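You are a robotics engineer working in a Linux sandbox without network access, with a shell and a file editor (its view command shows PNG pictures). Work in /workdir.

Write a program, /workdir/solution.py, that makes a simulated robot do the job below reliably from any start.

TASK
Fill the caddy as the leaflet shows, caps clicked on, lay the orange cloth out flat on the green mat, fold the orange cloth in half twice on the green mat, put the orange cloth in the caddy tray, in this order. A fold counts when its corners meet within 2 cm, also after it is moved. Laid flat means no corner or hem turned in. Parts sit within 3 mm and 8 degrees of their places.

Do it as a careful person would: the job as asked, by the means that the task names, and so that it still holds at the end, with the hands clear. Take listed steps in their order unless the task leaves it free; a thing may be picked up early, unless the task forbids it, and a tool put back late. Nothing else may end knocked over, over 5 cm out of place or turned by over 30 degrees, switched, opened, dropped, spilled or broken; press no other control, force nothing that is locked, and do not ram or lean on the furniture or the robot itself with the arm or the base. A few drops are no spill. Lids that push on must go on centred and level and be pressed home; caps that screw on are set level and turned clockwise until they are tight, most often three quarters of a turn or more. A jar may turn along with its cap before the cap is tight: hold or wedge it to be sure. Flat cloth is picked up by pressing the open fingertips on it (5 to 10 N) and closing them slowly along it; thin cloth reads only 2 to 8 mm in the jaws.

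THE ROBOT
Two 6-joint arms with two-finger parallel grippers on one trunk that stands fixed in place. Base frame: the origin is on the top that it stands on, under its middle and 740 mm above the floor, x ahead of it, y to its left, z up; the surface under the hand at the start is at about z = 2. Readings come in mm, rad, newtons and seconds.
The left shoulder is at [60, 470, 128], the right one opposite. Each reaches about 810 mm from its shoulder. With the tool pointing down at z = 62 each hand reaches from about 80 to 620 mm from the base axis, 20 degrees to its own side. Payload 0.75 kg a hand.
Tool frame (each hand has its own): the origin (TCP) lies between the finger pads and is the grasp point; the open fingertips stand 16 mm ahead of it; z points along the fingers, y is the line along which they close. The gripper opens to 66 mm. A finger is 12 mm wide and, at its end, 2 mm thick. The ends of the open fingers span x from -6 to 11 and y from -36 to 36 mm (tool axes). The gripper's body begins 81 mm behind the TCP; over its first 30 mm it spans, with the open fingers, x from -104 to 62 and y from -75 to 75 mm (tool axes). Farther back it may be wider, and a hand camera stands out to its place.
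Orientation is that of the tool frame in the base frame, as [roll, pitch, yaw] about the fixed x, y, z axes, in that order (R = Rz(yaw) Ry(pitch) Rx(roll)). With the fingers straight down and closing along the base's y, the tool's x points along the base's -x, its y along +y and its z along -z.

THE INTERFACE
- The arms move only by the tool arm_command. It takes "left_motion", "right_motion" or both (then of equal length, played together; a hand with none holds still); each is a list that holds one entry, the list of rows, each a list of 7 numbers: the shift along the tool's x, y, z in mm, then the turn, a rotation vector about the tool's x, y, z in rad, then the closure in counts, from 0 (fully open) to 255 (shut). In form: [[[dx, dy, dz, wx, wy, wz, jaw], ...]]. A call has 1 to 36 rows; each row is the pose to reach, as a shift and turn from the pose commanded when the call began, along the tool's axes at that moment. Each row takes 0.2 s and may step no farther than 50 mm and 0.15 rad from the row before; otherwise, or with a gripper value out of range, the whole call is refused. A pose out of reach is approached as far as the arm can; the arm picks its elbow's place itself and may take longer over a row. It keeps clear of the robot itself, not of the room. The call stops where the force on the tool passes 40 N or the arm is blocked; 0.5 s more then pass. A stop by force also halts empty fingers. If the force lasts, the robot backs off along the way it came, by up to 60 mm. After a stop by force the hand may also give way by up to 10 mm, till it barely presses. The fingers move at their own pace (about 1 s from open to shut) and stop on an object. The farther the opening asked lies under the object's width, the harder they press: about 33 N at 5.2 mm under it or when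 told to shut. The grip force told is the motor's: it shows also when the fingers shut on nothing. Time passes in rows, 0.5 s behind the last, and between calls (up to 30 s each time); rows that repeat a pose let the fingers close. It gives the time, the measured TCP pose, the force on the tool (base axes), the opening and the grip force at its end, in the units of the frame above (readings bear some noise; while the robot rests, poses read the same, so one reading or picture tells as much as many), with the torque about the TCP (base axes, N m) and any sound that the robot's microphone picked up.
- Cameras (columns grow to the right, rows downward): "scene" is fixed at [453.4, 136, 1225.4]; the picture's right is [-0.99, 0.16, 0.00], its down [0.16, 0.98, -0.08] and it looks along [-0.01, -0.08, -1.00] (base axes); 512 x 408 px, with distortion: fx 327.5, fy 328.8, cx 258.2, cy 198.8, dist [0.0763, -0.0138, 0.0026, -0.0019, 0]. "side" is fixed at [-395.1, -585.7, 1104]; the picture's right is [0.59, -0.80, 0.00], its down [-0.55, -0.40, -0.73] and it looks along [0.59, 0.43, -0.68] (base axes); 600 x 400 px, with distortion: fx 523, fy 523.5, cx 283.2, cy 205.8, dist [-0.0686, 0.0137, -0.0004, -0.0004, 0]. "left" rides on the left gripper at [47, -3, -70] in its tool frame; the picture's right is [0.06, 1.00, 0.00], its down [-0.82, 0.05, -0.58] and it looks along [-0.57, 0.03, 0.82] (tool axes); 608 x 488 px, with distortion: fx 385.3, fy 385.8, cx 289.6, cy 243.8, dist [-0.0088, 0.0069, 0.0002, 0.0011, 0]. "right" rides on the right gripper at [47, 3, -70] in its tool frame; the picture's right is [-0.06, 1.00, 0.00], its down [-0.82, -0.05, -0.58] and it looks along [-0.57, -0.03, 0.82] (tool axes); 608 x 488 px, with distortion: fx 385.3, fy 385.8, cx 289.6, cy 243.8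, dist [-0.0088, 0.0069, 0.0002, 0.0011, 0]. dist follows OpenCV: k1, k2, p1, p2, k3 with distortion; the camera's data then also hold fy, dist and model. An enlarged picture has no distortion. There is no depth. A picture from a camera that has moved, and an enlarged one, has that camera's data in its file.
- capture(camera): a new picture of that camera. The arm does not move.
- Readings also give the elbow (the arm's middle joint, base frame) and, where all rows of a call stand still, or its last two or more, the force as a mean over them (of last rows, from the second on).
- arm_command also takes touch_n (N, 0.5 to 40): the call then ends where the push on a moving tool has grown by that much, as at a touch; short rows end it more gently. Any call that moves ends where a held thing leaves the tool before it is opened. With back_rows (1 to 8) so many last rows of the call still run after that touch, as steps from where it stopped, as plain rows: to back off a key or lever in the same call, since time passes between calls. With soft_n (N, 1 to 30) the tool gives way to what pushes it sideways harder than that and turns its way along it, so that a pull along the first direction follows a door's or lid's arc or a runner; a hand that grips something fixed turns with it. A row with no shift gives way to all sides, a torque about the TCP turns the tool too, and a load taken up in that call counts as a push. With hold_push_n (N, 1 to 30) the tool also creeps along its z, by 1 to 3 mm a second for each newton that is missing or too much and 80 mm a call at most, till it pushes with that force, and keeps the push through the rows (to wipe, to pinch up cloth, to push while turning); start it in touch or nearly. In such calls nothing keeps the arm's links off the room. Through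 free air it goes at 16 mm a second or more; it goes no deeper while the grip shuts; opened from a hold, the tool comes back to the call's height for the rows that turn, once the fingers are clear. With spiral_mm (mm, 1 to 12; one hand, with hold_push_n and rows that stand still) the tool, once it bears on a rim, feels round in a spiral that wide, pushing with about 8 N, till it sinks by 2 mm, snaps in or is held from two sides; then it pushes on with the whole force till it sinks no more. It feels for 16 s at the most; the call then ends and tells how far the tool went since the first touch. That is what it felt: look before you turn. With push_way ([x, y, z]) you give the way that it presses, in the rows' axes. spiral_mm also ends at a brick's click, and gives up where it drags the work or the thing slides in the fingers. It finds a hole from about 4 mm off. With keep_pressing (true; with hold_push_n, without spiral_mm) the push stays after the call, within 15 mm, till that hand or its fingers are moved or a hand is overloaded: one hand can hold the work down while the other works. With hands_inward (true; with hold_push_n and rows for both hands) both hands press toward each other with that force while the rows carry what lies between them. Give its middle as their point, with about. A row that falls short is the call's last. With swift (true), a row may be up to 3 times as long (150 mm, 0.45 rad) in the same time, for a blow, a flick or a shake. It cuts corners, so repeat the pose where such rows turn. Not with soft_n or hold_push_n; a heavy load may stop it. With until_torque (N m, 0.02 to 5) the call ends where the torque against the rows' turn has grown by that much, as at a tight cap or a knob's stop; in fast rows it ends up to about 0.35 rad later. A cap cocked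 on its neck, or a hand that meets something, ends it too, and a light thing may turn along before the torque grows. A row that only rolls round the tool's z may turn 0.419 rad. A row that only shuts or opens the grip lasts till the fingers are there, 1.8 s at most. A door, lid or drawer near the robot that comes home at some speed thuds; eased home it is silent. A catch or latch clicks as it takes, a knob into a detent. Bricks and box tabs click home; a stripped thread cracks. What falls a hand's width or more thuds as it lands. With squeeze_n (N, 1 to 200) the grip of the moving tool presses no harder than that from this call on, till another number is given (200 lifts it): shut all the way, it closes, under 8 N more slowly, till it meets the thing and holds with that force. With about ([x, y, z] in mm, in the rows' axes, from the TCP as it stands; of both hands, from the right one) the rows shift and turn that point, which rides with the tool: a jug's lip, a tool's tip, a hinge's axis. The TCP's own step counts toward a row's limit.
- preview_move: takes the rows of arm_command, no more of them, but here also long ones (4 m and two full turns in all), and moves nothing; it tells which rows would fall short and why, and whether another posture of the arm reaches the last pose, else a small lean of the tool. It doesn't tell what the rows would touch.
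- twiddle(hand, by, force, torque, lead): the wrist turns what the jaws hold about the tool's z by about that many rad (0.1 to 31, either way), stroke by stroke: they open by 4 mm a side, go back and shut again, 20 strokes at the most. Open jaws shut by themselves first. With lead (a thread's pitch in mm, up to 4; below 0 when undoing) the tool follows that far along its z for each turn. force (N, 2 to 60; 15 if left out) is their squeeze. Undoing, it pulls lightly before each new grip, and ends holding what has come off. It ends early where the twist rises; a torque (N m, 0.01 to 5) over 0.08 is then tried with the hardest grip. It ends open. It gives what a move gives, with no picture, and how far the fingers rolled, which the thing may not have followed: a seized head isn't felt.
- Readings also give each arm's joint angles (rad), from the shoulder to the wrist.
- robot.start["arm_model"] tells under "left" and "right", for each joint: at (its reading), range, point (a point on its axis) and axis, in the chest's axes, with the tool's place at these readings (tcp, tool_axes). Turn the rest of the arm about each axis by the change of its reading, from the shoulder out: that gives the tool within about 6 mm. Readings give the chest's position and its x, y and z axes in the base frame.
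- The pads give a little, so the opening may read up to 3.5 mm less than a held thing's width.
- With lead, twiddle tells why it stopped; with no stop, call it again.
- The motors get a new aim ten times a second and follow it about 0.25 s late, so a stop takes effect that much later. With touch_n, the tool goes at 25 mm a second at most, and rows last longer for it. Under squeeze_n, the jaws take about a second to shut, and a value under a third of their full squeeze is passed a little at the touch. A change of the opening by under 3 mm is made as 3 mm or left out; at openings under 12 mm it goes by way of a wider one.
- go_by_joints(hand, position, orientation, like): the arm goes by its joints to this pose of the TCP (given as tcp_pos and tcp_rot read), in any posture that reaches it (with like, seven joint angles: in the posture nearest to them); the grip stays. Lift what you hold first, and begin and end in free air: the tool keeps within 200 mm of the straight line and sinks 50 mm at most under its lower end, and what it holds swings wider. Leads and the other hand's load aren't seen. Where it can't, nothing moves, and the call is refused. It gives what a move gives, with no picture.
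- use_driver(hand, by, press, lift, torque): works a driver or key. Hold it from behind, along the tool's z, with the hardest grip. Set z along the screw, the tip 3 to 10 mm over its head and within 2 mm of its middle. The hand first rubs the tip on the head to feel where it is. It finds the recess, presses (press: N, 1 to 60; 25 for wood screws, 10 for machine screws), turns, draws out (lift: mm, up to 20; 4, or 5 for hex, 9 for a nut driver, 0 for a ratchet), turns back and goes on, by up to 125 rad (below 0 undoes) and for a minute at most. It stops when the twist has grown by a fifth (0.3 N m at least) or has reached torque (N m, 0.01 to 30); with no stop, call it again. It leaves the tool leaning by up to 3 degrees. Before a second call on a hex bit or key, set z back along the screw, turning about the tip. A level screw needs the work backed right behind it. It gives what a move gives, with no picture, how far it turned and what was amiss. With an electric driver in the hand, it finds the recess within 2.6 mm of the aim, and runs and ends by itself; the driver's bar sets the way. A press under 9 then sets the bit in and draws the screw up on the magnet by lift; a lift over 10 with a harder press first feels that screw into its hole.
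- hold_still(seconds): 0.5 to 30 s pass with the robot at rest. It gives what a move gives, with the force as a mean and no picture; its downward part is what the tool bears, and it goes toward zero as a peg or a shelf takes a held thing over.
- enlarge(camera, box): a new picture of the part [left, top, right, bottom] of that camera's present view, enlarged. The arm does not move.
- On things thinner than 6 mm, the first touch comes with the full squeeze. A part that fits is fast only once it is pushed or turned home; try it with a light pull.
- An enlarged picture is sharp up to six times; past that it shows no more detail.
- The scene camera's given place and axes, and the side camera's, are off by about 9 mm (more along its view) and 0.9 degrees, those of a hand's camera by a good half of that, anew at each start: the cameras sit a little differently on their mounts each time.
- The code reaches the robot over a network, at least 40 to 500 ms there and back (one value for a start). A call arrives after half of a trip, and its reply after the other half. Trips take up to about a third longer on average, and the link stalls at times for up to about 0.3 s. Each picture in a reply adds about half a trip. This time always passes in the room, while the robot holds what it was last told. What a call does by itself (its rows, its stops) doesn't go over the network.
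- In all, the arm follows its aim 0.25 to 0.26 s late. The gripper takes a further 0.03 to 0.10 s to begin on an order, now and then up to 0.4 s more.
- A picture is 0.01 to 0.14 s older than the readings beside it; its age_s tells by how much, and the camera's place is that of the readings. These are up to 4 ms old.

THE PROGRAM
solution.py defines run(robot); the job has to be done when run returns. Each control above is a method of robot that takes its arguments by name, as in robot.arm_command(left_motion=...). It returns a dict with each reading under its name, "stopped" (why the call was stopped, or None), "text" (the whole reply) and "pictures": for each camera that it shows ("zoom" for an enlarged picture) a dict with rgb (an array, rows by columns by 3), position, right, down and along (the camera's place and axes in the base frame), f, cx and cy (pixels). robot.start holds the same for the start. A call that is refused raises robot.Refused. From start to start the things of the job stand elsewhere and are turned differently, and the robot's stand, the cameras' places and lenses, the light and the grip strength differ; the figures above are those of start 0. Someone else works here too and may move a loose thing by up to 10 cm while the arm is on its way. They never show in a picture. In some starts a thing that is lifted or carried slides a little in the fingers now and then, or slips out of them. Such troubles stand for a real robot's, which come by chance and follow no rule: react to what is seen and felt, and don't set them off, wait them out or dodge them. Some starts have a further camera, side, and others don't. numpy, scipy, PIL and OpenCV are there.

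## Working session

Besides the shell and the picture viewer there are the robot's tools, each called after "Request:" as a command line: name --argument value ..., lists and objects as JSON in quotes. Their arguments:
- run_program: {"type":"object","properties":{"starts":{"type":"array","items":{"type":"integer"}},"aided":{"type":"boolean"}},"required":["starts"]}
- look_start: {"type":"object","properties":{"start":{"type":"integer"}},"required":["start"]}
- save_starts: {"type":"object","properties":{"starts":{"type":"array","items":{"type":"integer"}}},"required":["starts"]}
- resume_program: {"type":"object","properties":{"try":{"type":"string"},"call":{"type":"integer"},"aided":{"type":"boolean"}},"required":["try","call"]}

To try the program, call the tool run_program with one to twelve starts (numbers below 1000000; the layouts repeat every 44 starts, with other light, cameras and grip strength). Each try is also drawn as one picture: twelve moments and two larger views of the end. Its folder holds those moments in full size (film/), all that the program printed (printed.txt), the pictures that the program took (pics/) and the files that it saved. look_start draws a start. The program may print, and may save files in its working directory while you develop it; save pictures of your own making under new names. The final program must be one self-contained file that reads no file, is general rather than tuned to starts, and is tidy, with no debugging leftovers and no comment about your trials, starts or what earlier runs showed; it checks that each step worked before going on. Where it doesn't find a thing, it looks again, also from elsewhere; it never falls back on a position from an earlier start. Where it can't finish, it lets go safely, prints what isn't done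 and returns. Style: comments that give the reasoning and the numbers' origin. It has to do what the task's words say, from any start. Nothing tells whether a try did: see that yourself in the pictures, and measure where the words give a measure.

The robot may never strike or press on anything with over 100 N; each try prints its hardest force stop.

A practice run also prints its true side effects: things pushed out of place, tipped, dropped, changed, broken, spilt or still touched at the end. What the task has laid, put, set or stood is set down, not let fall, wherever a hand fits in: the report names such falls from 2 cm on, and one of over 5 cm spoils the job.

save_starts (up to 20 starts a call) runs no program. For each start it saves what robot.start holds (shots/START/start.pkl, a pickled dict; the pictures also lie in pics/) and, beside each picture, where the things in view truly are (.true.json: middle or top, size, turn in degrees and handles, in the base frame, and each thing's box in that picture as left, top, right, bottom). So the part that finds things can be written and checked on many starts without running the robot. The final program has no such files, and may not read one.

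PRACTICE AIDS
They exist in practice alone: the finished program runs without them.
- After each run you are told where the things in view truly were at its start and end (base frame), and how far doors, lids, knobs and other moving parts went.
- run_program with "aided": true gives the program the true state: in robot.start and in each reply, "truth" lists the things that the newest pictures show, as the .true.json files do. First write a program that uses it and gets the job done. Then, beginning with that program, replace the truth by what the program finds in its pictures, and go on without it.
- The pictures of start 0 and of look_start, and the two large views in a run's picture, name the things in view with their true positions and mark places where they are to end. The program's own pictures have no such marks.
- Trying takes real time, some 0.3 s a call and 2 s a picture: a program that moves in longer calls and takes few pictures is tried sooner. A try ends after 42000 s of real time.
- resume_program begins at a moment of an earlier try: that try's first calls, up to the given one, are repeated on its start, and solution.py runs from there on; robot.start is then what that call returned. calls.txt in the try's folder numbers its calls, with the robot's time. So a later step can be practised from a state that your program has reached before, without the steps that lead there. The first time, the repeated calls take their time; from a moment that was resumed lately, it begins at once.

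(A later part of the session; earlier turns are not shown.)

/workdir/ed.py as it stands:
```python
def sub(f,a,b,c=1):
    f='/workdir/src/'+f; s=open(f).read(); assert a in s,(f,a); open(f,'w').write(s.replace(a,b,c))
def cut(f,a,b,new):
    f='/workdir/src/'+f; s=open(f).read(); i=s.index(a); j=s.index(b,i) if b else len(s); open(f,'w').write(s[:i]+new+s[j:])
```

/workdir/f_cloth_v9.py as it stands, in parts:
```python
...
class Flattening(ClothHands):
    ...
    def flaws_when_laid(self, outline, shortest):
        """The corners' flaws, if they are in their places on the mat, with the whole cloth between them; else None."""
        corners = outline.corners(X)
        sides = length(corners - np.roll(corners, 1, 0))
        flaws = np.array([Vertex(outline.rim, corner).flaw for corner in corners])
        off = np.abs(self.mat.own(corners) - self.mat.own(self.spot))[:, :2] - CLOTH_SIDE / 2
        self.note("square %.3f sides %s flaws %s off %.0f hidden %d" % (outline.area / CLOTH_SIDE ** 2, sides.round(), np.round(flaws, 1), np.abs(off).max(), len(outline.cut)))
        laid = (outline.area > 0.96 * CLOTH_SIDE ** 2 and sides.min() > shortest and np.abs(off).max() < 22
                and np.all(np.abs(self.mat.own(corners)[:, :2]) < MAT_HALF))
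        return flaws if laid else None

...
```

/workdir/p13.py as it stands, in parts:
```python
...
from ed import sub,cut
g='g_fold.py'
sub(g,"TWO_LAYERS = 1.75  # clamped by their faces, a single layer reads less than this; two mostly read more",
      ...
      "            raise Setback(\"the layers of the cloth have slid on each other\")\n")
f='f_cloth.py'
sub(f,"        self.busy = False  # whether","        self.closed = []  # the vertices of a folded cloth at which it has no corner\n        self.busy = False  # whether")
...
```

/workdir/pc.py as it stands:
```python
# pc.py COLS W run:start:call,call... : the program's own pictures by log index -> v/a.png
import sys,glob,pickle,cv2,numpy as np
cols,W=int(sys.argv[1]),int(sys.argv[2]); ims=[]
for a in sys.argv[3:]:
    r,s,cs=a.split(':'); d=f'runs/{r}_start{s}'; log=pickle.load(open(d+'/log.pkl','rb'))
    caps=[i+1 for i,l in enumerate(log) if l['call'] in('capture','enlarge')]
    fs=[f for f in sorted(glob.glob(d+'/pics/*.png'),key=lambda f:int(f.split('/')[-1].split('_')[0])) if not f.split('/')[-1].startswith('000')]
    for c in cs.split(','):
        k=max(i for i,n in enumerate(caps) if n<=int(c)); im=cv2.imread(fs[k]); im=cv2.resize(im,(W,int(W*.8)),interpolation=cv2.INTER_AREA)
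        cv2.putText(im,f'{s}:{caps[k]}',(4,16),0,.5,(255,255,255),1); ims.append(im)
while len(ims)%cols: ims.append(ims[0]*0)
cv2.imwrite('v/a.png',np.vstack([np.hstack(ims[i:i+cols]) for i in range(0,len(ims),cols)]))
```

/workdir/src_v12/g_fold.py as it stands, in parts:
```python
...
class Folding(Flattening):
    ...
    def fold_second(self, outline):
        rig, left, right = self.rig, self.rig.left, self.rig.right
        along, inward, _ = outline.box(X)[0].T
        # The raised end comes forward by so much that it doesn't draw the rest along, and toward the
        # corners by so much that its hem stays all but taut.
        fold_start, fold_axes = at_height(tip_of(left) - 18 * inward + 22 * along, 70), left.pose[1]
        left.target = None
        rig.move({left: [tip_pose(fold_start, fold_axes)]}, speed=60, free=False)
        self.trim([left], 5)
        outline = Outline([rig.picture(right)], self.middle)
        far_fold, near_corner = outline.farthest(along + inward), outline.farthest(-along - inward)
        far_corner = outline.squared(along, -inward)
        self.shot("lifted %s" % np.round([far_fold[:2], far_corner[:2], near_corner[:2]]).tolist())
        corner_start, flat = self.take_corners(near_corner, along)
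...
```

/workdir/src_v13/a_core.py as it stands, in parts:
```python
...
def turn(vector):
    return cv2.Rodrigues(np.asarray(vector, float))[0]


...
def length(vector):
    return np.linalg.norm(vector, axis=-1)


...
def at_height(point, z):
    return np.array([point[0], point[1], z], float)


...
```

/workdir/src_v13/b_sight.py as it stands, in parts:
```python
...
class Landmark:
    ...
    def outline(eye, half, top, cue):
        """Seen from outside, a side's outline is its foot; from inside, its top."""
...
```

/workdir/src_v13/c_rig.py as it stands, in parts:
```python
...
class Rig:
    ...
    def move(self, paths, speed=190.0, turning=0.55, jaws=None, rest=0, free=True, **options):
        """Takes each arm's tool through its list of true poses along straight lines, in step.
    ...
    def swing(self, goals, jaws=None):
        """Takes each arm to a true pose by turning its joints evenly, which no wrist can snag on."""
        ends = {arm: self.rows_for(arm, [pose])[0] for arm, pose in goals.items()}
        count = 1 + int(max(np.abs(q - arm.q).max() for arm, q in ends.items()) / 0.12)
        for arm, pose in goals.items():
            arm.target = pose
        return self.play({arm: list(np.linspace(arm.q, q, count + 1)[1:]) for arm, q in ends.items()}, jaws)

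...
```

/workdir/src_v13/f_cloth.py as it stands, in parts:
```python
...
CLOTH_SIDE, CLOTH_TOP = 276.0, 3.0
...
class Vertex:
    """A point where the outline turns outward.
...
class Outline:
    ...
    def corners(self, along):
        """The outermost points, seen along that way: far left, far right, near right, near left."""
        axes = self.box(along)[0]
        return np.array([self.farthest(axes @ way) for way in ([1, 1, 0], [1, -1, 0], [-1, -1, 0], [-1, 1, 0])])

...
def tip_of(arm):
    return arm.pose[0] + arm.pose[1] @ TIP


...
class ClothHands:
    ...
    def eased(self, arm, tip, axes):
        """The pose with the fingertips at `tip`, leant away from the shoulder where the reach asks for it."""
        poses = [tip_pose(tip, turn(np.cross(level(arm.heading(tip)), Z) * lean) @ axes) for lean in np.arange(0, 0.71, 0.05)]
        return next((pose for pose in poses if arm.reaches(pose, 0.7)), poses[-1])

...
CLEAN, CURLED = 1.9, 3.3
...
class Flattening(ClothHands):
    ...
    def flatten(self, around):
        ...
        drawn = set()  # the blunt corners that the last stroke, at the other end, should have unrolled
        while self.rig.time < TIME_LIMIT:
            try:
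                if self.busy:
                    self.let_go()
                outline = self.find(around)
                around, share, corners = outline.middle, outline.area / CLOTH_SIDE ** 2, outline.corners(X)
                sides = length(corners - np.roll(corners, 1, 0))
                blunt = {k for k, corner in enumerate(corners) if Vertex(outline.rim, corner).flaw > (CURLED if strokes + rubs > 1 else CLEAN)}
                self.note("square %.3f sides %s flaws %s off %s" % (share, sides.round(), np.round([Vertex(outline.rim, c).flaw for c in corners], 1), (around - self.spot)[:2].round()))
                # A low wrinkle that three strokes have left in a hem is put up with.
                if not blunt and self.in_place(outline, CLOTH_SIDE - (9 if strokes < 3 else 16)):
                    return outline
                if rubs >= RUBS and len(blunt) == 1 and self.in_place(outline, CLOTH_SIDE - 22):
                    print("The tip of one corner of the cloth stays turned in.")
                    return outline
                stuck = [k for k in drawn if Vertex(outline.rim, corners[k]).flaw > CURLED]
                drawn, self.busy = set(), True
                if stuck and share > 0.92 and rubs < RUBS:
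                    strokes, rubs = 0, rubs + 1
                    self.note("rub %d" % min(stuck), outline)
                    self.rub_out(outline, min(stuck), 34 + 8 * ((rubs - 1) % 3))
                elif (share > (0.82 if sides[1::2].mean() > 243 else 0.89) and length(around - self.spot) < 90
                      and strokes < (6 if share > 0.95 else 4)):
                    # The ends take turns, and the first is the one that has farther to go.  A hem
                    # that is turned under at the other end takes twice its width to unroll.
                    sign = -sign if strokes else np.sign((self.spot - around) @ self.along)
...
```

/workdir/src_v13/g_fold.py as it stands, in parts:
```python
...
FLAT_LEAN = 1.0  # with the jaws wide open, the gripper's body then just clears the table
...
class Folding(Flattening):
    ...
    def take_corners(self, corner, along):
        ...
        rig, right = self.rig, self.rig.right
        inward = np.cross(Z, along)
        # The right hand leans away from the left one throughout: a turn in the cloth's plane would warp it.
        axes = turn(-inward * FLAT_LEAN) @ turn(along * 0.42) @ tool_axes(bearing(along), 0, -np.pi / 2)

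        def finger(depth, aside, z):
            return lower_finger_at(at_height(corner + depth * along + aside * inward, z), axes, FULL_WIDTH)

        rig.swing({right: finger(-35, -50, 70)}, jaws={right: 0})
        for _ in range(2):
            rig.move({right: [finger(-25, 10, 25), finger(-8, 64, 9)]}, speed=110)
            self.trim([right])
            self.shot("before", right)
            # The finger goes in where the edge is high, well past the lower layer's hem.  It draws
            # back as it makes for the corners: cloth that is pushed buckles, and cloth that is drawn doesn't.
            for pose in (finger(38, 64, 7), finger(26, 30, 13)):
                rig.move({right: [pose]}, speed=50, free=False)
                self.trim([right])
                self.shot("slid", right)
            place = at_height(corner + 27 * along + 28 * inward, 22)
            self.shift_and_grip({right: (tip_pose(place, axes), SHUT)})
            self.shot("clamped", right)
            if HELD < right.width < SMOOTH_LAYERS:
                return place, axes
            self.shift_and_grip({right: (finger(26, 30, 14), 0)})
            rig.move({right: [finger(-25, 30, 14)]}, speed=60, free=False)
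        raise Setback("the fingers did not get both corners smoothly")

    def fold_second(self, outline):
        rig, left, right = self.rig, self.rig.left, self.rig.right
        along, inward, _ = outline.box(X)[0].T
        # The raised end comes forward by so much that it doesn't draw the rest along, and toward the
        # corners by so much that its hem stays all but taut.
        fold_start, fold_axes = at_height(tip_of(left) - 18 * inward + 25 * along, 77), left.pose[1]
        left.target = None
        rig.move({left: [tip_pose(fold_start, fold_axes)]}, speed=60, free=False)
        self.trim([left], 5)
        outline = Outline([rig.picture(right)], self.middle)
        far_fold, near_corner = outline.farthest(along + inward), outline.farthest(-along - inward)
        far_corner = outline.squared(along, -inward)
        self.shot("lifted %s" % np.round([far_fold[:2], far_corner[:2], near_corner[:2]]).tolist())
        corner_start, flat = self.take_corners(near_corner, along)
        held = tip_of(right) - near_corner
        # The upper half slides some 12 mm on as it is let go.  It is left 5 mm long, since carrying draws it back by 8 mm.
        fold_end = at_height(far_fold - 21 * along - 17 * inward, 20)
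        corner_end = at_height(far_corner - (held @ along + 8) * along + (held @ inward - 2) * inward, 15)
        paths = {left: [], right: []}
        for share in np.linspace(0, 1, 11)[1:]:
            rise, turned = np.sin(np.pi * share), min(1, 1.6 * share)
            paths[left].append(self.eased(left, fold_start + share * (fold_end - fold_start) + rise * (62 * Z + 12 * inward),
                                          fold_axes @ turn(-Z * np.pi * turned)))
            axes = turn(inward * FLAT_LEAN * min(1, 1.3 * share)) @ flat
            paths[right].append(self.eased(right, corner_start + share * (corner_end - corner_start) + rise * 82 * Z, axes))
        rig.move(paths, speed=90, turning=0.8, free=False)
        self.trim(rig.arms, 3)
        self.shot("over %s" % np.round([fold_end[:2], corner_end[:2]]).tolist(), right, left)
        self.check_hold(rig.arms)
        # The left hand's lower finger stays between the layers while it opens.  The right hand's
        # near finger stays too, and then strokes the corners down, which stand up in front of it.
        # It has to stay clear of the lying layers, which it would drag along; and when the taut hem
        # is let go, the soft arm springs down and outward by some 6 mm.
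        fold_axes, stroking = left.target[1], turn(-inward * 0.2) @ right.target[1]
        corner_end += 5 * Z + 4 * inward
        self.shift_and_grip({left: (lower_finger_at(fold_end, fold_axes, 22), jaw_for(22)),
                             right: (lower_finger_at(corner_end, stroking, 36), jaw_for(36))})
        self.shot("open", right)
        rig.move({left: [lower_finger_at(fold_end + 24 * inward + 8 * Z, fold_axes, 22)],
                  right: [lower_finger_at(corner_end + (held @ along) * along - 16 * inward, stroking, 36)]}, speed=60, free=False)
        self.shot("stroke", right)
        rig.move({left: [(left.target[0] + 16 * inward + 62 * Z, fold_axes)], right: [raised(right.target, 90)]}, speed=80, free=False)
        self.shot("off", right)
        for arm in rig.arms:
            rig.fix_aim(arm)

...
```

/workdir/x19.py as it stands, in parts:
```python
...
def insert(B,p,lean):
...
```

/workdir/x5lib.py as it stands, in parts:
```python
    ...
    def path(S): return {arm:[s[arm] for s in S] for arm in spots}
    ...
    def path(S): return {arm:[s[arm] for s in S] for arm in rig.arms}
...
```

```bash
cd /workdir && python3 kl.py 064 43 'square|stroked|pair|rub' | cut -c1-200 | tail -32; python3 pc.py 4 400 064:43:145,182,249,283,306,324,340,358
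```

```text
43 
  #38 square 0.148 sides [ 65. 170.  34. 170.] flaws [ 2.3  0.5  3.7 13.4] off [  44. -312.] [65.9, 65.9] [[357,-385,1],[429,-459,1],[374,-422,25],[406,-288,1]] 0.281.0
  #76 square 0.444 sides [153. 233.  78. 245.] flaws [5.6 5.9 1.6 3.5] off [-27.  26.] [65.9, 65.9] [[344,29,3],[330,-207,3],[318,-16,3],[314,104,21]] 0.4634.0
  #145 square 0.828 sides [229. 252. 259. 270.] flaws [1.2 1.  5.9 3.4] off [-51.  10.] [65.9, 65.9] [[183,-188,3],[444,-161,3],[413,97,15],[194,48,26]] 0.8526.0
  #155 stroked [[87.0, -4.0], [57.0, -38.0]] [13.1, 13.5] [[221,-178,3],[492,-189,3],[496,83,14],[263,51,20]] 0.9420.0
  #161 square 0.925 sides [232. 260. 269. 259.] flaws [0.5 1.2 0.7 5. ] off [1. 4.] [65.9, 65.9] [[221,-178,3],[492,-187,3],[495,82,14],[263,51,21]] 0.9321.0
  #161 rub 3 [65.9, 65.9] [[221,-178,3],[492,-187,3],[495,82,14],[263,51,21]] 0.9321.0
  #174 rubbing [269.  59.   3.] [0.0, 0.0] [[221,-178,3],[492,-187,3],[495,82,14],[262,55,4]] 0.9316.0
  #175 rubbed [249.  84.   3.] [0.0, 0.0] [[218,-164,3],[488,-179,3],[475,80,15],[241,80,4]] 0.916.0
  #182 square 0.868 sides [236. 255. 270. 247.] flaws [0.5 0.8 0.6 2. ] off [-5.  7.] [65.9, 65.9] [[218,-163,3],[488,-180,3],[475,82,16],[247,76,20]] 0.8920.0
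  #192 stroked [[45.0, 10.0], [32.0, -19.0]] [13.3, 13.9] [[242,-176,3],[514,-191,3],[513,82,14],[269,69,20]] 0.9420.0
  #199 square 0.929 sides [248. 263. 270. 256.] flaws [1.3 1.1 0.6 2.4] off [21.  3.] [65.7, 65.9] [[242,-176,3],[514,-188,3],[512,81,14],[269,70,20]] 0.9420.0
  #207 stroked [[-41.0, 7.0], [-20.0, -22.0]] [14.2, 13.9] [[225,-197,2],[491,-173,3],[473,89,14],[226,77,3]] 0.9515.0
  #216 square 0.928 sides [249. 253. 267. 269.] flaws [0.9 0.7 1.2 2.1] off [-15.   9.] [65.9, 65.9] [[219,-189,3],[488,-170,3],[471,92,14],[233,72,11]] 0.9418.0
  #226 stroked [[36.0, 2.0], [19.0, -29.0]] [13.5, 13.3] [[226,-179,3],[500,-186,3],[504,87,13],[262,73,11]] 0.9618.0
  #232 square 0.943 sides [246. 260. 270. 266.] flaws [1.  1.8 0.7 3.1] off [7. 7.] [65.9, 65.7] [[226,-179,3],[500,-184,3],[504,84,14],[262,73,12]] 0.9518.0
  #240 stroked [[-42.0, 1.0], [-13.0, -19.0]] [14.1, 14.2] [[215,-195,3],[489,-183,3],[482,82,14],[225,75,3]] 0.9815.0
  #249 square 0.955 sides [256. 256. 272. 271.] flaws [0.7 0.8 0.5 2.1] off [-13.   1.] [65.5, 65.7] [[214,-194,3],[489,-183,3],[481,81,14],[230,70,12]] 0.9716.0
  #259 stroked [[20.0, 11.0], [12.0, -17.0]] [13.9, 13.1] [[218,-189,3],[494,-191,3],[492,82,13],[239,69,13]] 0.9817.0
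  #265 square 0.965 sides [257. 265. 274. 266.] flaws [0.8 1.1 0.6 2.5] off [-4.  1.] [65.7, 65.5] [[218,-189,3],[493,-190,3],[491,81,14],[239,69,13]] 0.9717.0
  #274 stroked [[-21.0, 9.0], [-6.0, -9.0]] [14.2, 14.2] [[214,-195,3],[483,-180,3],[473,89,14],[217,75,4]] 0.9815.0
  #283 square 0.954 sides [257. 262. 268. 270.] flaws [0.8 0.9 1.1 3.4] off [-18.   7.] [65.5, 65.9] [[212,-192,4],[483,-179,3],[473,89,14],[223,70,14]] 0.9716.0
  #283 pair 0 c2:12/0.92 c1:2/0.88 [65.5, 65.9] [[212,-192,4],[483,-179,3],[473,89,14],[223,70,14]] 0.9716.0
  #306 square 0.933 sides [233. 265. 274. 271.] flaws [1.2 0.9 0.9 2.7] off [37. -2.] [65.9, 65.7] [[266,-195,3],[542,-185,3],[517,87,8],[286,66,13]] 0.9418.0
  #315 stroked [[-60.0, 10.0], [-45.0, -4.0]] [14.4, 14.4] [[221,-195,3],[494,-172,3],[474,97,10],[224,76,6]] 0.9714.0
  #324 square 0.953 sides [251. 263. 269. 275.] flaws [1.  0.7 0.7 2.7] off [-14.  11.] [65.9, 65.9] [[219,-191,3],[492,-171,3],[473,98,10],[228,72,13]] 0.9715.0
  #334 stroked [[35.0, -2.0], [15.0, -23.0]] [13.5, 13.7] [[226,-184,3],[503,-185,3],[503,90,2],[255,74,13]] 0.9715.0
  #340 square 0.959 sides [251. 270. 271. 269.] flaws [0.7 1.  0.6 2.5] off [5. 7.] [65.9, 65.9] [[226,-184,3],[501,-186,3],[504,89,6],[255,74,13]] 0.9715.0
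  #349 stroked [[-33.0, 2.0], [-11.0, -14.0]] [14.1, 14.2] [[217,-195,3],[488,-176,3],[475,97,6],[222,76,5]] 0.9713.0
  #358 square 0.953 sides [254. 266. 271. 270.] flaws [0.4 0.6 1.4 2.1] off [-17.  10.] [65.9, 65.7] [[214,-190,3],[486,-174,3],[474,98,6],[226,73,12]] 0.9715.0 NOTDONE 1
```

View /workdir/v/a.png

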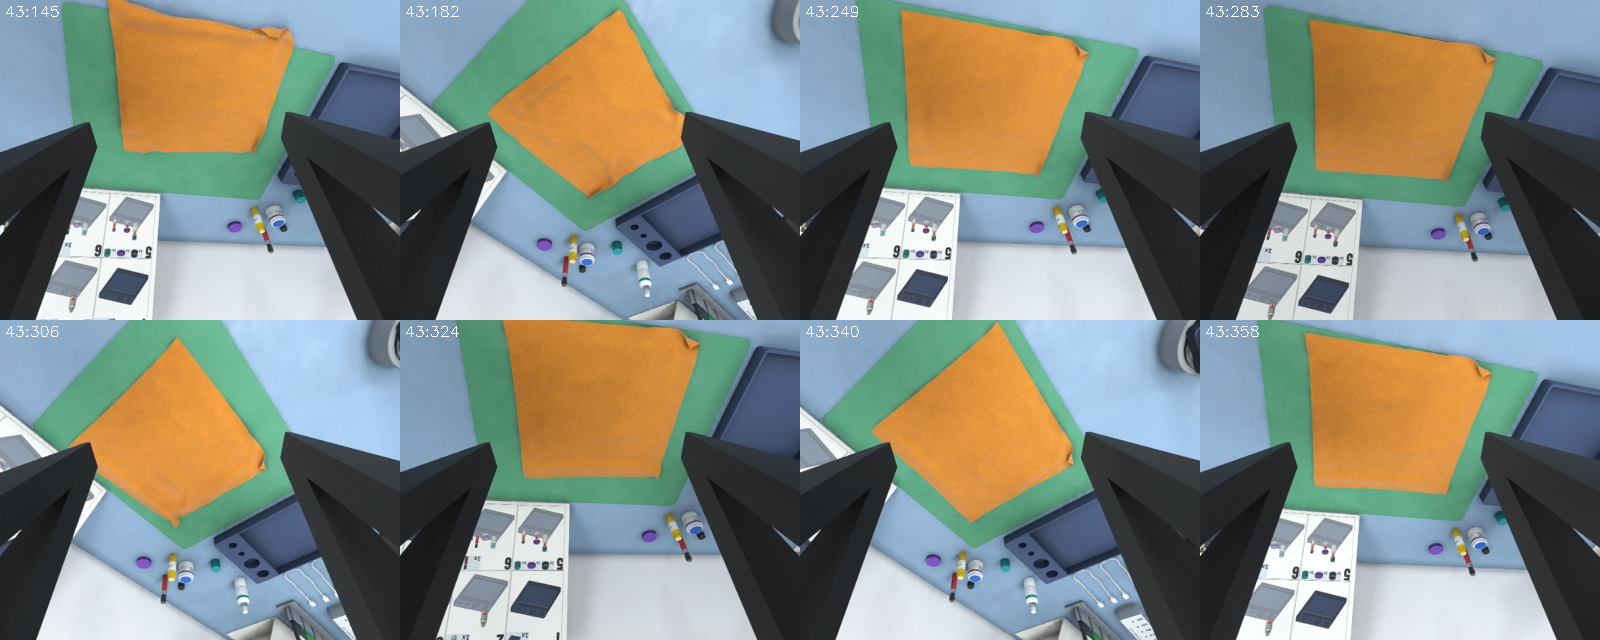

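```bash
cd /workdir && python3 - <<'E'
import sys; sys.path.insert(0,'/workdir')
from ed import *
g='g_fold.py'
sub(g,'''        rig.swing({right: finger(-35, -50, 70)}, jaws={right: 0})
        for _ in range(2):
            rig.move({right: [finger(-25, 10, 25), finger(-8, 64, 9)]}, speed=110)
''','''        # There the hem is 45 mm high, midway between the lower finger's shank and the upper one's tip.
        entry = 0.62 * (tip_of(rig.left) - corner) @ inward
        rig.swing({right: finger(-35, -50, 70)}, jaws={right: 0})
        for _ in range(2):
            rig.move({right: [finger(-25, 10, 25), finger(-8, entry, 9)]}, speed=110)
''')
sub(g,'''            # The finger goes in where the edge is high, well past the lower layer's hem.  It draws
            # back as it makes for the corners: cloth that is pushed buckles, and cloth that is drawn doesn't.
            for pose in (finger(38, 64, 7), finger(26, 30, 13)):
''','''            # The lower layer sags inward; the finger has to be well past its hem before it makes for the corners.
            for pose in (finger(38, entry, 7), finger(37, 30, 7)):
''')
sub(g,"corner + 27 * along + 28 * inward, 22)","corner + 36 * along + 28 * inward, 21)")
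sub(g,"(finger(26, 30, 14), 0)","(finger(36, 30, 14), 0)")
sub(g,"18 * inward + 25 * along, 77)","18 * inward + 22 * along, 70)")
cut(g,"        held = tip_of(right) - near_corner\n","        rig.move(paths, speed=90",'''        overhang, span = (tip_of(right) - near_corner) @ along, length(tip_of(left) - tip_of(right))
        # The hem is taut between the hands, so the rest of its length hangs out beyond the right one.
        # The upper half is left some 7 mm long, since carrying draws it back by as much.
        corner_end = at_height(far_corner - (overhang + 4) * along + np.clip(113 - span, 20, 42) * inward, 15)
        fold_end = at_height(far_fold - 15 * along - 17 * inward, 20)
        paths = {left: [], right: []}
        for share in np.linspace(0, 1, 11)[1:]:
            rise, turned = np.sin(np.pi * share), min(1, 1.6 * share)
            corner = corner_start + share * (corner_end - corner_start) + rise * 82 * Z
            hem = fold_start + share * (fold_end - fold_start) + rise * (62 * Z + 12 * inward) - corner
            # Hands that pulled against each other would spring apart on letting go, and drag the layers along.
            hem *= min(1, (span + 3) / length(hem))
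            paths[left].append(self.eased(left, corner + hem, fold_axes @ turn(-Z * np.pi * turned)))
            paths[right].append(self.eased(right, corner, turn(inward * FLAT_LEAN * min(1, 1.3 * share)) @ flat))
''')
sub(g,'''        # It has to stay clear of the lying layers, which it would drag along; and when the taut hem
        # is let go, the soft arm springs down and outward by some 6 mm.
''','''        # It has to stay clear of the lying layers, which it would drag along.
''')
sub(g,"corner_end += 5 * Z + 4 * inward","corner_end += 4 * Z + 2 * inward")
sub(g,"corner_end + (held @ along) * along - 16 * inward","corner_end + overhang * along - 16 * inward")
f='f_cloth.py'
sub(f,'''                blunt = {k for k, corner in enumerate(corners) if Vertex(outline.rim, corner).flaw > (CURLED if strokes + rubs > 1 else CLEAN)}
''','''                flaws = np.array([Vertex(outline.rim, corner).flaw for corner in corners])
                # Beside a hem that stays short, even a small flaw is a pleat that is jammed.
                pleated = (np.minimum(sides, np.roll(sides, -1)) < CLOTH_SIDE - 16) & (flaws > CLEAN) & (strokes + rubs > 2)
                jammed = set(np.nonzero(pleated | (flaws > CURLED))[0])
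                blunt = jammed if strokes + rubs > 1 else set(np.nonzero(flaws > CLEAN)[0])
''')
sub(f,"np.round([Vertex(outline.rim, c).flaw for c in corners], 1)","flaws.round(1)")
sub(f,"                stuck = [k for k in drawn if Vertex(outline.rim, corners[k]).flaw > CURLED]\n                drawn, self.busy = set(), True\n","                stuck, drawn, self.busy = drawn & jammed, set(), True\n")
E
sed -n '/def fold_second/,/def check_folded/p' src/g_fold.py; cat ed.py
```

```text
    def fold_second(self, outline):
        rig, left, right = self.rig, self.rig.left, self.rig.right
        along, inward, _ = outline.box(X)[0].T
        # The raised end comes forward by so much that it doesn't draw the rest along, and toward the
        # corners by so much that its hem stays all but taut.
        fold_start, fold_axes = at_height(tip_of(left) - 18 * inward + 22 * along, 70), left.pose[1]
        left.target = None
        rig.move({left: [tip_pose(fold_start, fold_axes)]}, speed=60, free=False)
        self.trim([left], 5)
        outline = Outline([rig.picture(right)], self.middle)
        far_fold, near_corner = outline.farthest(along + inward), outline.farthest(-along - inward)
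        far_corner = outline.squared(along, -inward)
        self.shot("lifted %s" % np.round([far_fold[:2], far_corner[:2], near_corner[:2]]).tolist())
        corner_start, flat = self.take_corners(near_corner, along)
        overhang, span = (tip_of(right) - near_corner) @ along, length(tip_of(left) - tip_of(right))
        # The hem is taut between the hands, so the rest of its length hangs out beyond the right one.
        # The upper half is left some 7 mm long, since carrying draws it back by as much.
        corner_end = at_height(far_corner - (overhang + 4) * along + np.clip(113 - span, 20, 42) * inward, 15)
        fold_end = at_height(far_fold - 15 * along - 17 * inward, 20)
        paths = {left: [], right: []}
        for share in np.linspace(0, 1, 11)[1:]:
            rise, turned = np.sin(np.pi * share), min(1, 1.6 * share)
            corner = corner_start + share * (corner_end - corner_start) + rise * 82 * Z
            hem = fold_start + share * (fold_end - fold_start) + rise * (62 * Z + 12 * inward) - corner
            # Hands that pulled against each other would spring apart on letting go, and drag the layers along.
            hem *= min(1, (span + 3) / length(hem))
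            paths[left].append(self.eased(left, corner + hem, fold_axes @ turn(-Z * np.pi * turned)))
            paths[right].append(self.eased(right, corner, turn(inward * FLAT_LEAN * min(1, 1.3 * share)) @ flat))
        rig.move(paths, speed=90, turning=0.8, free=False)
        self.trim(rig.arms, 3)
        self.shot("over %s" % np.round([fold_end[:2], corner_end[:2]]).tolist(), right, left)
        self.check_hold(rig.arms)
        # The left hand's lower finger stays between the layers while it opens.  The right hand's
        # near finger stays too, and then strokes the corners down, which stand up in front of it.
        # It has to stay clear of the lying layers, which it would drag along.
        fold_axes, stroking = left.target[1], turn(-inward * 0.2) @ right.target[1]
        corner_end += 4 * Z + 2 * inward
        self.shift_and_grip({left: (lower_finger_at(fold_end, fold_axes, 22), jaw_for(22)),
                             right: (lower_finger_at(corner_end, stroking, 36), jaw_for(36))})
        self.shot("open", right)
        rig.move({left: [lower_finger_at(fold_end + 24 * inward + 8 * Z, fold_axes, 22)],
                  right: [lower_finger_at(corner_end + overhang * along - 16 * inward, stroking, 36)]}, speed=60, free=False)
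        self.shot("stroke", right)
        rig.move({left: [(left.target[0] + 16 * inward + 62 * Z, fold_axes)], right: [raised(right.target, 90)]}, speed=80, free=False)
        self.shot("off", right)
        for arm in rig.arms:
            rig.fix_aim(arm)

    def check_folded(self, outline, size, slack, fill):
def sub(f,a,b,c=1):
    f='/workdir/src/'+f; s=open(f).read(); assert a in s,(f,a); open(f,'w').write(s.replace(a,b,c))
def cut(f,a,b,new):
    f='/workdir/src/'+f; s=open(f).read(); i=s.index(a); j=s.index(b,i) if b else len(s); open(f,'w').write(s[:i]+new+s[j:])
```

```bash
cd /workdir && cat src/e_caddy.py
```

```text
# ---------------------------------------------------------------------------
# Filling the caddy.  The left hand does it all: the leaflet stands in the right one's way.
# ---------------------------------------------------------------------------

LEANS = np.r_[np.arange(0, 0.8, 0.05), np.arange(0.8, 1.07, 0.025)]
# A part that had to be taken with more lean than this is stood down and taken anew from above.
MOST_LEAN = 0.42
# Free spots for that, in the mat's axes: near enough for upright fingers, far enough for leaning ones.
STAGES = [(60, 160), (100, 160), (20, 160), (100, 100), (20, 100), (60, 40), (170, 300), (170, 380)]
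# Views of the table as (point in the mat's axes, spin); the first two cover where the parts stand.
TABLE_VIEWS = [((200, 440), 0), ((220, 170), 0), ((240, 300), 0.5), ((130, 60), -0.4), ((60, 470), 0.4),
               ((0, 200), 0), ((0, -60), 0)]
# The wells leave 0.6 mm of play.  If a part doesn't sink in where it is seen to fit, it is tried
# this far off, first along the camera's line of sight, where the pictures tell least.
NUDGES = [(0, 0), (0, 0), (0.9, 0), (-0.9, 0), (0, 0.9), (0, -0.9), (1.7, 0), (-1.7, 0)]
EMPTY = 5.0  # the jaws read more than this on the thinnest end of any part


class Way:
    """Poses from the cruising height down to a hold, and the least room that they leave."""

    def __init__(self, poses, heading, lean, gap):
        self.poses, self.heading, self.lean, self.gap = poses, heading, lean, gap


class CaddyWork:
    def __init__(self, rig):
        self.rig, self.arm, self.parts = rig, rig.left, make_parts()
        # The part in the fingers, its foot and axis in the tool's axes, and the lean it was taken with.
        self.load = self.hold = self.lean = None

    def note(self, *a):
        pass

    # Planning.

    def gap(self, poses, width, skip, load=None):
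        """The least room that the hand, and the points of its load, have at these poses."""
        fingers = finger_points(width)
        own = np.vstack([HAND_BODY, fingers, LINE_OF_SIGHT] + ([] if load is None else [load]))
        points = np.array([place + own @ axes.T for place, axes in poses])
        hand = points[:, :len(HAND_BODY) + len(fingers)].reshape(-1, 3)
        every = points.reshape(-1, 3)
        gaps = [room_gap(self.rig.mat, every), 4 + points[:, :len(HAND_BODY), 2].min(),
                4 + box_gap(self.rig.caddy.own(hand), np.r_[-CADDY_HALF, 0], np.r_[CADDY_HALF, CADDY_TOP]).min()]
        return min(gaps + [part_gap(part, every) for part in self.parts if part.foot is not None and part not in skip])

    def way_in(self, pose, heading, lean, part, foot, upright):
        """The best of a few ways down to this pose."""
        load, best = (part.skin((foot, Z)) - pose[0]) @ pose[1], None
        # Far out, the hand has to come up as it draws back, or the wrist would straighten.
        for slant, easing in [(0, 0)] if upright or lean == 0 else [(0.8, 0), (0.4, 0), (0.8, 0.5), (0.4, 0.5), (0, 0)]:
            back = (CRUISE - foot[2]) * (Z - slant * np.tan(lean) * level(heading))
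            poses = [tip_pose(pose[0] + pose[1] @ TIP + share * back,
                              turn(np.cross(Z, level(heading)) * easing * lean * share) @ pose[1])
                     for share in np.linspace(1, 0, 7)]
            if all(self.arm.reaches(poses[k], elbow) for k, elbow in ((0, 0.5), (2, 0.42), (4, 0.36), (5, 0.36))):
                way = Way(poses, heading, lean, self.gap(poses, part.opening, [part, part.on] if upright else [part], load))
                best = way if best is None or way.gap > best.gap else best
                if best.gap > 6:
                    break
        return best

    def best_way(self, part, foot, leans, upright=False):
        """The way to hold a part at `foot` that leaves room, leans little and strains the arm least."""
        own, best = self.arm.heading(foot), (-np.inf, None)
        for lean in leans:
            if best[0] > 10 - 20 * lean:
                break
            for aside in np.arange(-7, 8) * np.pi / 8 if lean < 0.25 else np.arange(-5, 6) * 0.2:
                heading = own + aside
                pose = self.held_pose(foot, heading, lean) if self.load else grip_pose(part, foot, heading, lean)
                q = pose and self.arm.joints_for(pose)
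                if q is None or q[2] < 0.36 or q[4] < 0.25 or np.abs(q[[3, 5]]).max() > 2.7:
                    continue
                way = self.way_in(pose, heading, lean, part, foot, upright)
                if way and way.gap > 0:
                    worth = (min(way.gap, 10) + 3 * min(way.gap - 4, 0) - 20 * lean - 0.8 * abs(aside)
                             - 30 * max(0.7 - q[2], 0))
                    best = max(best, (worth, way), key=lambda entry: entry[0])
        return best[1]

    def held_pose(self, foot, heading, lean):
        """The tool's pose that stands the load upright on `foot`."""
        axes = tool_axes(heading, lean)
        tilt = np.cross(axes @ self.hold[1], Z)
        axes = turn(unit(tilt) * np.arccos(np.clip(Z @ axes @ self.hold[1], -1, 1))) @ axes
        return foot - axes @ self.hold[0], axes

    def load_pose(self, pose=None):
        place, axes = pose or self.arm.pose
        return place + axes @ self.hold[0], axes @ self.hold[1]

    def travel(self, pose, jaw=None):
        """Swings to a pose at the cruising height or above; by way of home, if that leaves more room."""
        rig, arm = self.rig, self.arm
        poses = [arm.truly(q) for q in np.linspace(arm.q, rig.rows_for(arm, [pose])[0], 9)]
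        load = self.load.skin(self.hold) if self.load else None
        room = [self.gap(some, FULL_WIDTH, [self.load], load) for some in (poses[1:-1], poses[::8])]
        if room[0] < min(6, room[1] - 2):
            rig.swing({arm: rig.home(arm)})
        rig.swing({arm: pose}, jaws=None if jaw is None else {arm: jaw})

    # Looking.

    def cover(self, camera, skip=(), pose=None):
        """Labels with -1 on the fingers, their load and the parts whose places are known."""
        cover = finger_cover(camera, pose or self.arm.pose, self.arm.width)
        for part in self.parts:
            if part is self.load:
                part.draw(cover, camera, False, self.load_pose(pose))
            elif part.foot is not None and part not in skip:
                part.draw(cover, camera, False)
        return cover

    def table_spots(self):
        """Every 2 mm of the table and the mat in front of the left arm on which a part can stand."""
        own = np.stack(np.meshgrid(np.arange(-200, 368, 2.0), np.arange(-240, 585, 2.0), [0.0]), -1).reshape(-1, 3)
        own[:, 2] = MAT_TOP * np.all(np.abs(own[:, :2]) < MAT_HALF, 1)
        spots = self.rig.mat.world(own[(own[:, 0] < 165) | (own[:, 1] > -20)])
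        return spots[np.any(np.abs(self.rig.caddy.own(spots)[:, :2]) > CADDY_HALF + 5, 1)]

    def overlook(self, point, spin=0.0, distance=430.0):
        rig, arm = self.rig, self.arm
        views = (rig.view_of(arm, point, 0, lean, spin, distance, 0.25) for lean in np.arange(0, 1.01, 0.1))
        view = next((view for view in views if arm.reaches(view, 0.6)), None)
        if view:
            self.travel(view)
        return rig.look(arm)

    def find_parts(self):
        """Finds all the parts that are still to be put in, since any of them may have been moved."""
        wanted = [part for part in self.parts if not part.done and part is not self.load]
        views, spots = [], self.table_spots()
        for part in wanted:
            part.foot = None
        for point, spin in TABLE_VIEWS:
            camera = self.overlook(self.rig.mat.world([*point, 20]), spin)
            views.append((camera, self.cover(camera)))
            # The big, many-coloured ones go first, so that their bits aren't taken for small ones.
            for part in sorted(wanted, key=lambda part: (part.on is not None, -part.radius)) * (len(views) > 1):
                if part.foot is None:
                    part.foot = find_standing(part, views, spots)
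                    for camera, cover in views * (part.foot is not None):
                        part.draw(cover, camera, False)
            if all(part.foot is not None for part in wanted):
                break
        self.note("found", None)

    def spot(self, part, camera, reach):
        """Refines where a standing part is; False if the picture doesn't show it there."""
        behind = [other for other in self.parts if other.foot is not None and
                  length(other.middle - camera.position) >= length(part.middle - camera.position)]
        fit = PartFit(camera, part, (part.foot, Z), np.diag([reach, reach, 1, 0, 0, 0]), self.cover(camera, behind), reach)
        self.note("spot", part, fit, camera)
        if fit.good:
            part.foot = fit.pose[0]
        return fit.good

    def check_load(self, camera):
        """Measures how the load sits in the fingers: where it was, or else where it has slid to."""
        place, axes = self.arm.pose
        # A black part has no edge against the black fingers, and a cap's outline hardly tells its tilt.
        cover = finger_cover(camera, (place, axes), self.arm.width - 3) * (self.load.profile[0, 2] == BLACK)
        fits, tilt = [], 0.01 if self.load.on else 0.1
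        for shifts, tilts, reach in (([1, 0.5, 1], [0.01, 0.01, 0], 2), ([4, 1, 4], [0.01, tilt, 0], 6)):
            spread = np.zeros((6, 6))
            spread[:3, :3], spread[3:, 3:] = axes * shifts, axes * tilts
            fits.append(PartFit(camera, self.load, self.load_pose(), spread, cover, reach))
        fit = fits[1] if fits[1].share > fits[0].share + 0.12 else fits[0]
        self.note("load", self.load, fit, camera, fits)
        if fit.share < 0.3 or self.arm.width < EMPTY:
            raise Setback("the %s is not seen in the fingers" % self.load.name)
        self.hold = ((fit.pose[0] - place) @ axes, fit.pose[1] @ axes)

    def check_upright(self):
        if length(self.hold[1] - Z @ tool_axes(0, self.lean)) > 0.1:
            raise Setback("the %s has tipped in the fingers" % self.load.name)

    def track_caddy(self, camera, guess):
        """Moves the caddy, and what it holds, to where the picture shows it; False if not near the guess."""
        caddy = Caddy(guess.place)
        caddy.empty = self.rig.caddy.empty
        seen = Sighting(camera, [caddy], 0.06, 15, self.cover(camera) < 0)
        if seen.good:
            # The camera's pose is known, so whatever it seems to be off by is the caddy's doing.
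            carry = camera.axes @ seen.camera.axes.T
            middle = camera.position + carry @ (at_height(seen.places, CADDY_TOP) - seen.camera.position)
            self.shift_caddy(np.r_[middle[:2], seen.places[2] + turn_of(carry)[2]])
        return seen.good

    def look_for_caddy(self):
        """Finds the caddy anew, wherever it has been pushed; returns the picture that shows it."""
        for spin in (0, 0.6, -0.6):
            camera = self.overlook(self.rig.caddy.world([90, 0, 20]), spin, 430)
            if self.track_caddy(camera, self.rig.caddy):
                return camera
            found = find_caddy(camera)
            if found and self.track_caddy(camera, found):
                return camera
        raise Trouble("the caddy was not found again")

    def shift_caddy(self, place):
        caddy = self.rig.caddy
        for part in self.parts:
            if part.done:
                part.foot = caddy.world(caddy.own(part.foot), place)
        caddy.place = place

    # Handling.

    def pick(self, part):
        """Takes a standing part and lifts it."""
        rig, arm = self.rig, self.arm
        # At the arm's full stretch the fingertips may stop a little short of the part's middle.
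        for short in (0, 3, 6):
            planned = part.foot - short * level(arm.heading(part.foot))
            way = self.best_way(part, planned, LEANS)
            if way:
                break
        else:
            raise Trouble("the hand cannot get at the " + part.name)
        self.note("pick", part, way)
        self.travel(way.poses[0], jaw_for(part.opening))
        # The first look is from as far up the way as shows the whole part.
        k = next((k for k in (3, 4) if arm.lens.placed(*arm.eye(way.poses[k])).sees(part.skin((part.foot, Z)), 8).all()), 5)
        rig.move({arm: way.poses[1:k + 1]})
        for _ in range(4):
            if not self.spot(part, rig.picture(arm), 4) or length(part.foot - planned) > 14:
                rig.move({arm: way.poses[k::-1]})
                part.foot = None
                raise Setback("the %s is not where it was" % part.name)
            part.foot[2] = planned[2] + np.clip(part.foot[2] - planned[2], -1.5, 1.5)
            for share in np.linspace(1, 0, 7):
                shift = part.foot - planned - (1 - share) * level(way.heading) * ((part.foot - planned) @ level(way.heading))
                poses = [(place + shift, axes) for place, axes in way.poses]
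                if all(arm.reaches(pose, 0.33) for pose in poses):
                    break
            if k == 6 and length(arm.pose[0] - poses[6][0]) < 2:
                break
            rig.move({arm: poses[min(k + 1, 5):6] + [raised(poses[6], 2)]}, speed=100)
            rig.move({arm: poses[6:]}, free=False)
            k = 6
        place, axes = arm.pose
        self.hold, self.lean = ((part.foot - place) @ axes * [1, 0, 1], Z @ axes), way.lean
        rig.stay({arm: SHUT})
        # The pads give, so a held thing reads up to 3.5 mm too narrow.
        if not -4.5 < arm.width - 2 * part.radius + 1 * (part.on is None) < 2:
            rig.stay({arm: jaw_for(part.opening)})
            rig.move({arm: poses[5::-1]})
            part.foot = None
            raise Setback("the fingers missed the " + part.name)
        self.load, part.foot = part, None
        rig.move({arm: [raised(poses[6], 4)] + poses[5::-1]}, speed=130)
        self.check_load(rig.picture(arm))

    def let_go(self, way):
        """Opens the fingers, leaves the load where it stands and draws back along the way."""
        rig, arm, part = self.rig, self.arm, self.load
        part.foot, self.load = self.load_pose()[0], None
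        rig.stay({arm: jaw_for(part.opening - 4)})
        aside = (arm.pose[0] - way.poses[6][0]) * [1, 1, 0]
        arm.target = None
        rig.move({arm: [(place + aside, axes) for place, axes in way.poses[4::-2]]}, speed=130, free=False)
        if not arm.aim_known:
            rig.fix_aim(arm)

    def stage(self):
        """Stands the load down where upright fingers can take it."""
        rig, arm, part = self.rig, self.arm, self.load
        spots = []
        for own in STAGES:
            foot = rig.mat.world([*own, MAT_TOP * (own[1] < MAT_HALF[1])])
            way = self.best_way(part, foot, [self.lean])
            if way:
                room = self.gap([grip_pose(part, foot, arm.heading(foot), 0)], part.opening, [])
                spots.append((min(way.gap, room, 6), foot, way))
                if spots[-1][0] == 6:
                    break
        if not spots:
            raise Trouble("there is no free spot to stand the %s on" % part.name)
        _, foot, way = max(spots, key=lambda spot: spot[0])
        self.travel(way.poses[0])
        rig.move({arm: way.poses[1:6]}, speed=130)
        # Seen or not, the load has to be set down; the soft arm makes up for what it may have slid.
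        with contextlib.suppress(Setback):
            self.check_load(rig.picture(arm))
        end = self.held_pose(foot, way.heading, way.lean)
        rig.move({arm: [raised(end, 6)]}, speed=60)
        rig.move({arm: [raised(end, -2.5)]}, speed=30, free=False)
        self.let_go(way)
        part.foot[2] = foot[2]

    def seat_of(self, part):
        """Where the part's foot is to end, and how far above that it first meets the well or its holder."""
        if part.well:
            return at_height(self.rig.caddy.well(part.well), CADDY_FLOOR), CADDY_TOP - CADDY_FLOOR
        return part.on.foot + part.seat * Z, part.depth

    def sight_seat(self, part, way):
        """Looks past the load at its well or holder from close by, so that the arm's errors cancel."""
        rig, arm = self.rig, self.arm
        seat, depth = self.seat_of(part)
        marks = (part.on.around(np.array([[0.5], [0.75]]) * part.on.height, part.on.radius, np.arange(0, 6.2, 0.4))[0].reshape(-1, 3)
                 if part.on else round_edge(seat + depth * Z, part.radius + 3, BRIGHTER)[:, :3])
        top, best = seat + (max(depth, part.on.height - part.seat if part.on else 0) + 12) * Z, (-np.inf, way.poses[0])
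        for offset in itertools.product((-20, 0, 20), (-48, -32, -16, 0, 16, 32, 48), (0, 20, 50)):
            pose = self.held_pose(top + turn(Z * way.heading) @ offset, way.heading, way.lean)
            camera = arm.lens.placed(*arm.eye(pose))
            clear = sample(self.cover(camera, [part.on], pose), camera.project(marks), 0) == 0
            worth = (camera.sees(marks, 8) & clear).mean() - length(offset) / 200
            if worth > best[0] and arm.reaches(pose) and self.gap([pose], arm.width, [], part.skin(self.hold)) > 6:
                best = (worth, pose)
        pose = best[1]
        rig.move({arm: [(at_height(pose[0], max(pose[0][2], arm.pose[0][2])), pose[1]), pose]}, speed=130)
        camera = rig.picture(arm)
        self.check_load(camera)
        self.check_upright()
        if part.on:
            return self.spot(part.on, camera, 3)
        well = find_well(camera, rig.caddy.well(part.well), WELLS[part.well][2], self.cover(camera))
        self.note("well", part, well, camera)
        if well is not None:
            self.shift_caddy(rig.caddy.place + well - rig.caddy.well(part.well))
        return well is not None

    def enter(self, part, way):
        """Lowers the load till it has sunk into its well or onto its holder; False if it never does."""
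        rig, arm = self.rig, self.arm
        seat, depth = self.seat_of(part)
        # The first approach can be 5 mm off, so it stays above the spray's nozzle.
        hover = 3.5 + (max(part.on.height - part.seat - depth, 0) if part.on else 0)
        over = self.held_pose(seat + (depth + hover + 20) * Z, way.heading, way.lean)
        height = max(over[0][2], arm.pose[0][2])
        rig.move({arm: [(at_height(arm.pose[0], height), over[1]), (at_height(over[0], height), over[1]), over]}, speed=120)
        bias, gains = np.zeros(3), itertools.chain([0.8, 0.8, 0.5], itertools.repeat(0.35))
        for along, across in NUDGES:
            mouth = seat + depth * Z + along * level(way.heading) + across * level(way.heading + np.pi / 2)
            for within in np.arange(0.4, 1, 0.08):
                self.check_load(rig.ease_in(arm, self.held_pose(mouth + hover * Z - bias, way.heading, way.lean)))
                miss = self.load_pose()[0] - mouth - hover * Z
                self.note("hover", part, self.load_pose()[0] - mouth)
                self.check_upright()
                bias, ready, hover = bias + next(gains) * miss, length(miss[:2]) < within and hover < 5, 3.5
                if ready:
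                    break
            # The soft joints keep the push to some 10 N if the load lands on the rim.
            rig.ease_on(arm, np.clip(3.5 + miss[2], 0, 8) + 4.3)
            rig.picture(arm)
            self.note("peck", part, self.load_pose()[0] - mouth)
            if self.load_pose()[0][2] < mouth[2] - 2.3:
                return True
        return False

    def press_home(self, part):
        """Presses on the cap with the shut fingertips, till it is heard to snap on."""
        rig, arm = self.rig, self.arm
        top = part.foot + part.height * Z
        pose = tip_pose(top, tool_axes(arm.heading(top)))
        rig.move({arm: [(at_height(pose[0], arm.pose[0][2]), pose[1])]}, jaws={arm: SHUT})
        for force in (30, 36, 40, 40):
            rig.move({arm: [raised(pose, 20), raised(pose, 7)]}, speed=100)
            rig.settle([arm], 1.2, 2)
            way = arm.sinking_way()
            if force <= 30:
                reply = rig.stay({arm: SHUT}, rows=8, hold_push_n=force, push_way=(way @ arm.aim[1]).tolist())
            else:
                reply = rig.send({arm: [(raised(arm.reading, -min(deep, 7)), (arm.aim[0] + deep * way, arm.aim[1]))
                                        for deep in range(3, 48, 3)]}, touch_n=force)
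            self.note("press", part, force, reply, arm.pose[0] - pose[0])
            rig.move({arm: [raised(arm.pose, 20), tip_pose(at_height(top, CRUISE + 15), pose[1])]}, speed=130, free=False)
            rig.fix_aim(arm)
            if "snap" in " ".join(rig.heard):
                break
        rig.stay({arm: 0})

    def put_in(self, part):
        """Carries the load to its place in the caddy and leaves it there."""
        rig, arm = self.rig, self.arm
        rig.heard.clear()
        for _ in range(3):
            way = self.best_way(part, self.seat_of(part)[0], [self.lean], upright=True)
            if way is None:
                raise Setback("there is no room for the hand at the %s's place" % part.name)
            self.note("put", part, way)
            self.travel(way.poses[0])
            if self.sight_seat(part, way):
                break
            rig.rise([arm], way.poses[0][0][2])
            self.look_for_caddy()
        else:
            raise Setback("the %s's place is not seen" % part.name)
        if not self.enter(part, way):
            raise Setback("the %s does not go into its place" % part.name)
        seat = self.seat_of(part)[0]
        rig.ease_on(arm, max(1, self.load_pose()[0][2] - seat[2] + 2.5))
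        self.note("in", part, self.load_pose()[0] - seat)
        self.let_go(way)
        part.foot, part.done = seat, True
        rig.caddy.empty.discard(part.well)
        if part.on and "snap" not in " ".join(rig.heard):
            self.press_home(part)
        clicked = part.on and "snap" in " ".join(rig.heard)
        if self.spot(part, rig.picture(arm), 4) or self.spot(part, self.look_for_caddy(), 4):
            # The caddy is light, and may have slid a little under the push.
            seat = self.seat_of(part)[0]
            moved, part.foot = part.foot - seat, seat
            self.shift_caddy(rig.caddy.place + moved * [1, 1, 0])
        elif not clicked:
            part.foot, part.done = None, False
            rig.caddy.empty |= {part.well} - {None}
            raise Setback("the %s is not seen in its place" % part.name)
        if part.on and not clicked:
            print("The %s was not heard to click on." % part.name)

    def recover(self):
        """After a setback: gets the hand clear, and stands down whatever it still holds."""
        rig, arm, part = self.rig, self.arm, self.load
        rig.stay({arm: arm.jaw}, rows=4)
        if part and arm.width < EMPTY:
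            self.load = None
            rig.stay({arm: 0})
        elif part and arm.width < 2 * part.radius - 5:
            # It has slid down till the fingers caught it by its narrow end, which their opening tells.
            heights, radii, _ = part.profile[:-1].T
            off = np.abs(2 * radii - 1.5 - arm.width)
            caught = heights[off < off.min() + 0.5].mean()
            self.hold = (self.hold[0] + self.hold[1] * ((TIP - self.hold[0]) @ self.hold[1] - caught), self.hold[1])
        rig.rise([arm], CRUISE + max(60, length(self.hold[0]) if self.load else 0))
        rig.fix_aim(arm)
        if self.load:
            self.stage()

    def fill(self):
        self.find_parts()
        for part in self.parts:
            for _ in range(7):
                try:
                    if part.foot is None:
                        self.find_parts()
                    if part.foot is None:
                        raise Trouble("the %s was not found" % part.name)
                    self.pick(part)
                    if self.lean > MOST_LEAN:
                        self.stage()
                        continue
                    self.put_in(part)
                    break
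                except Setback as setback:
                    self.note("setback", part, setback)
                    self.recover()
            else:
                raise Trouble("the %s could not be put in" % part.name)
```

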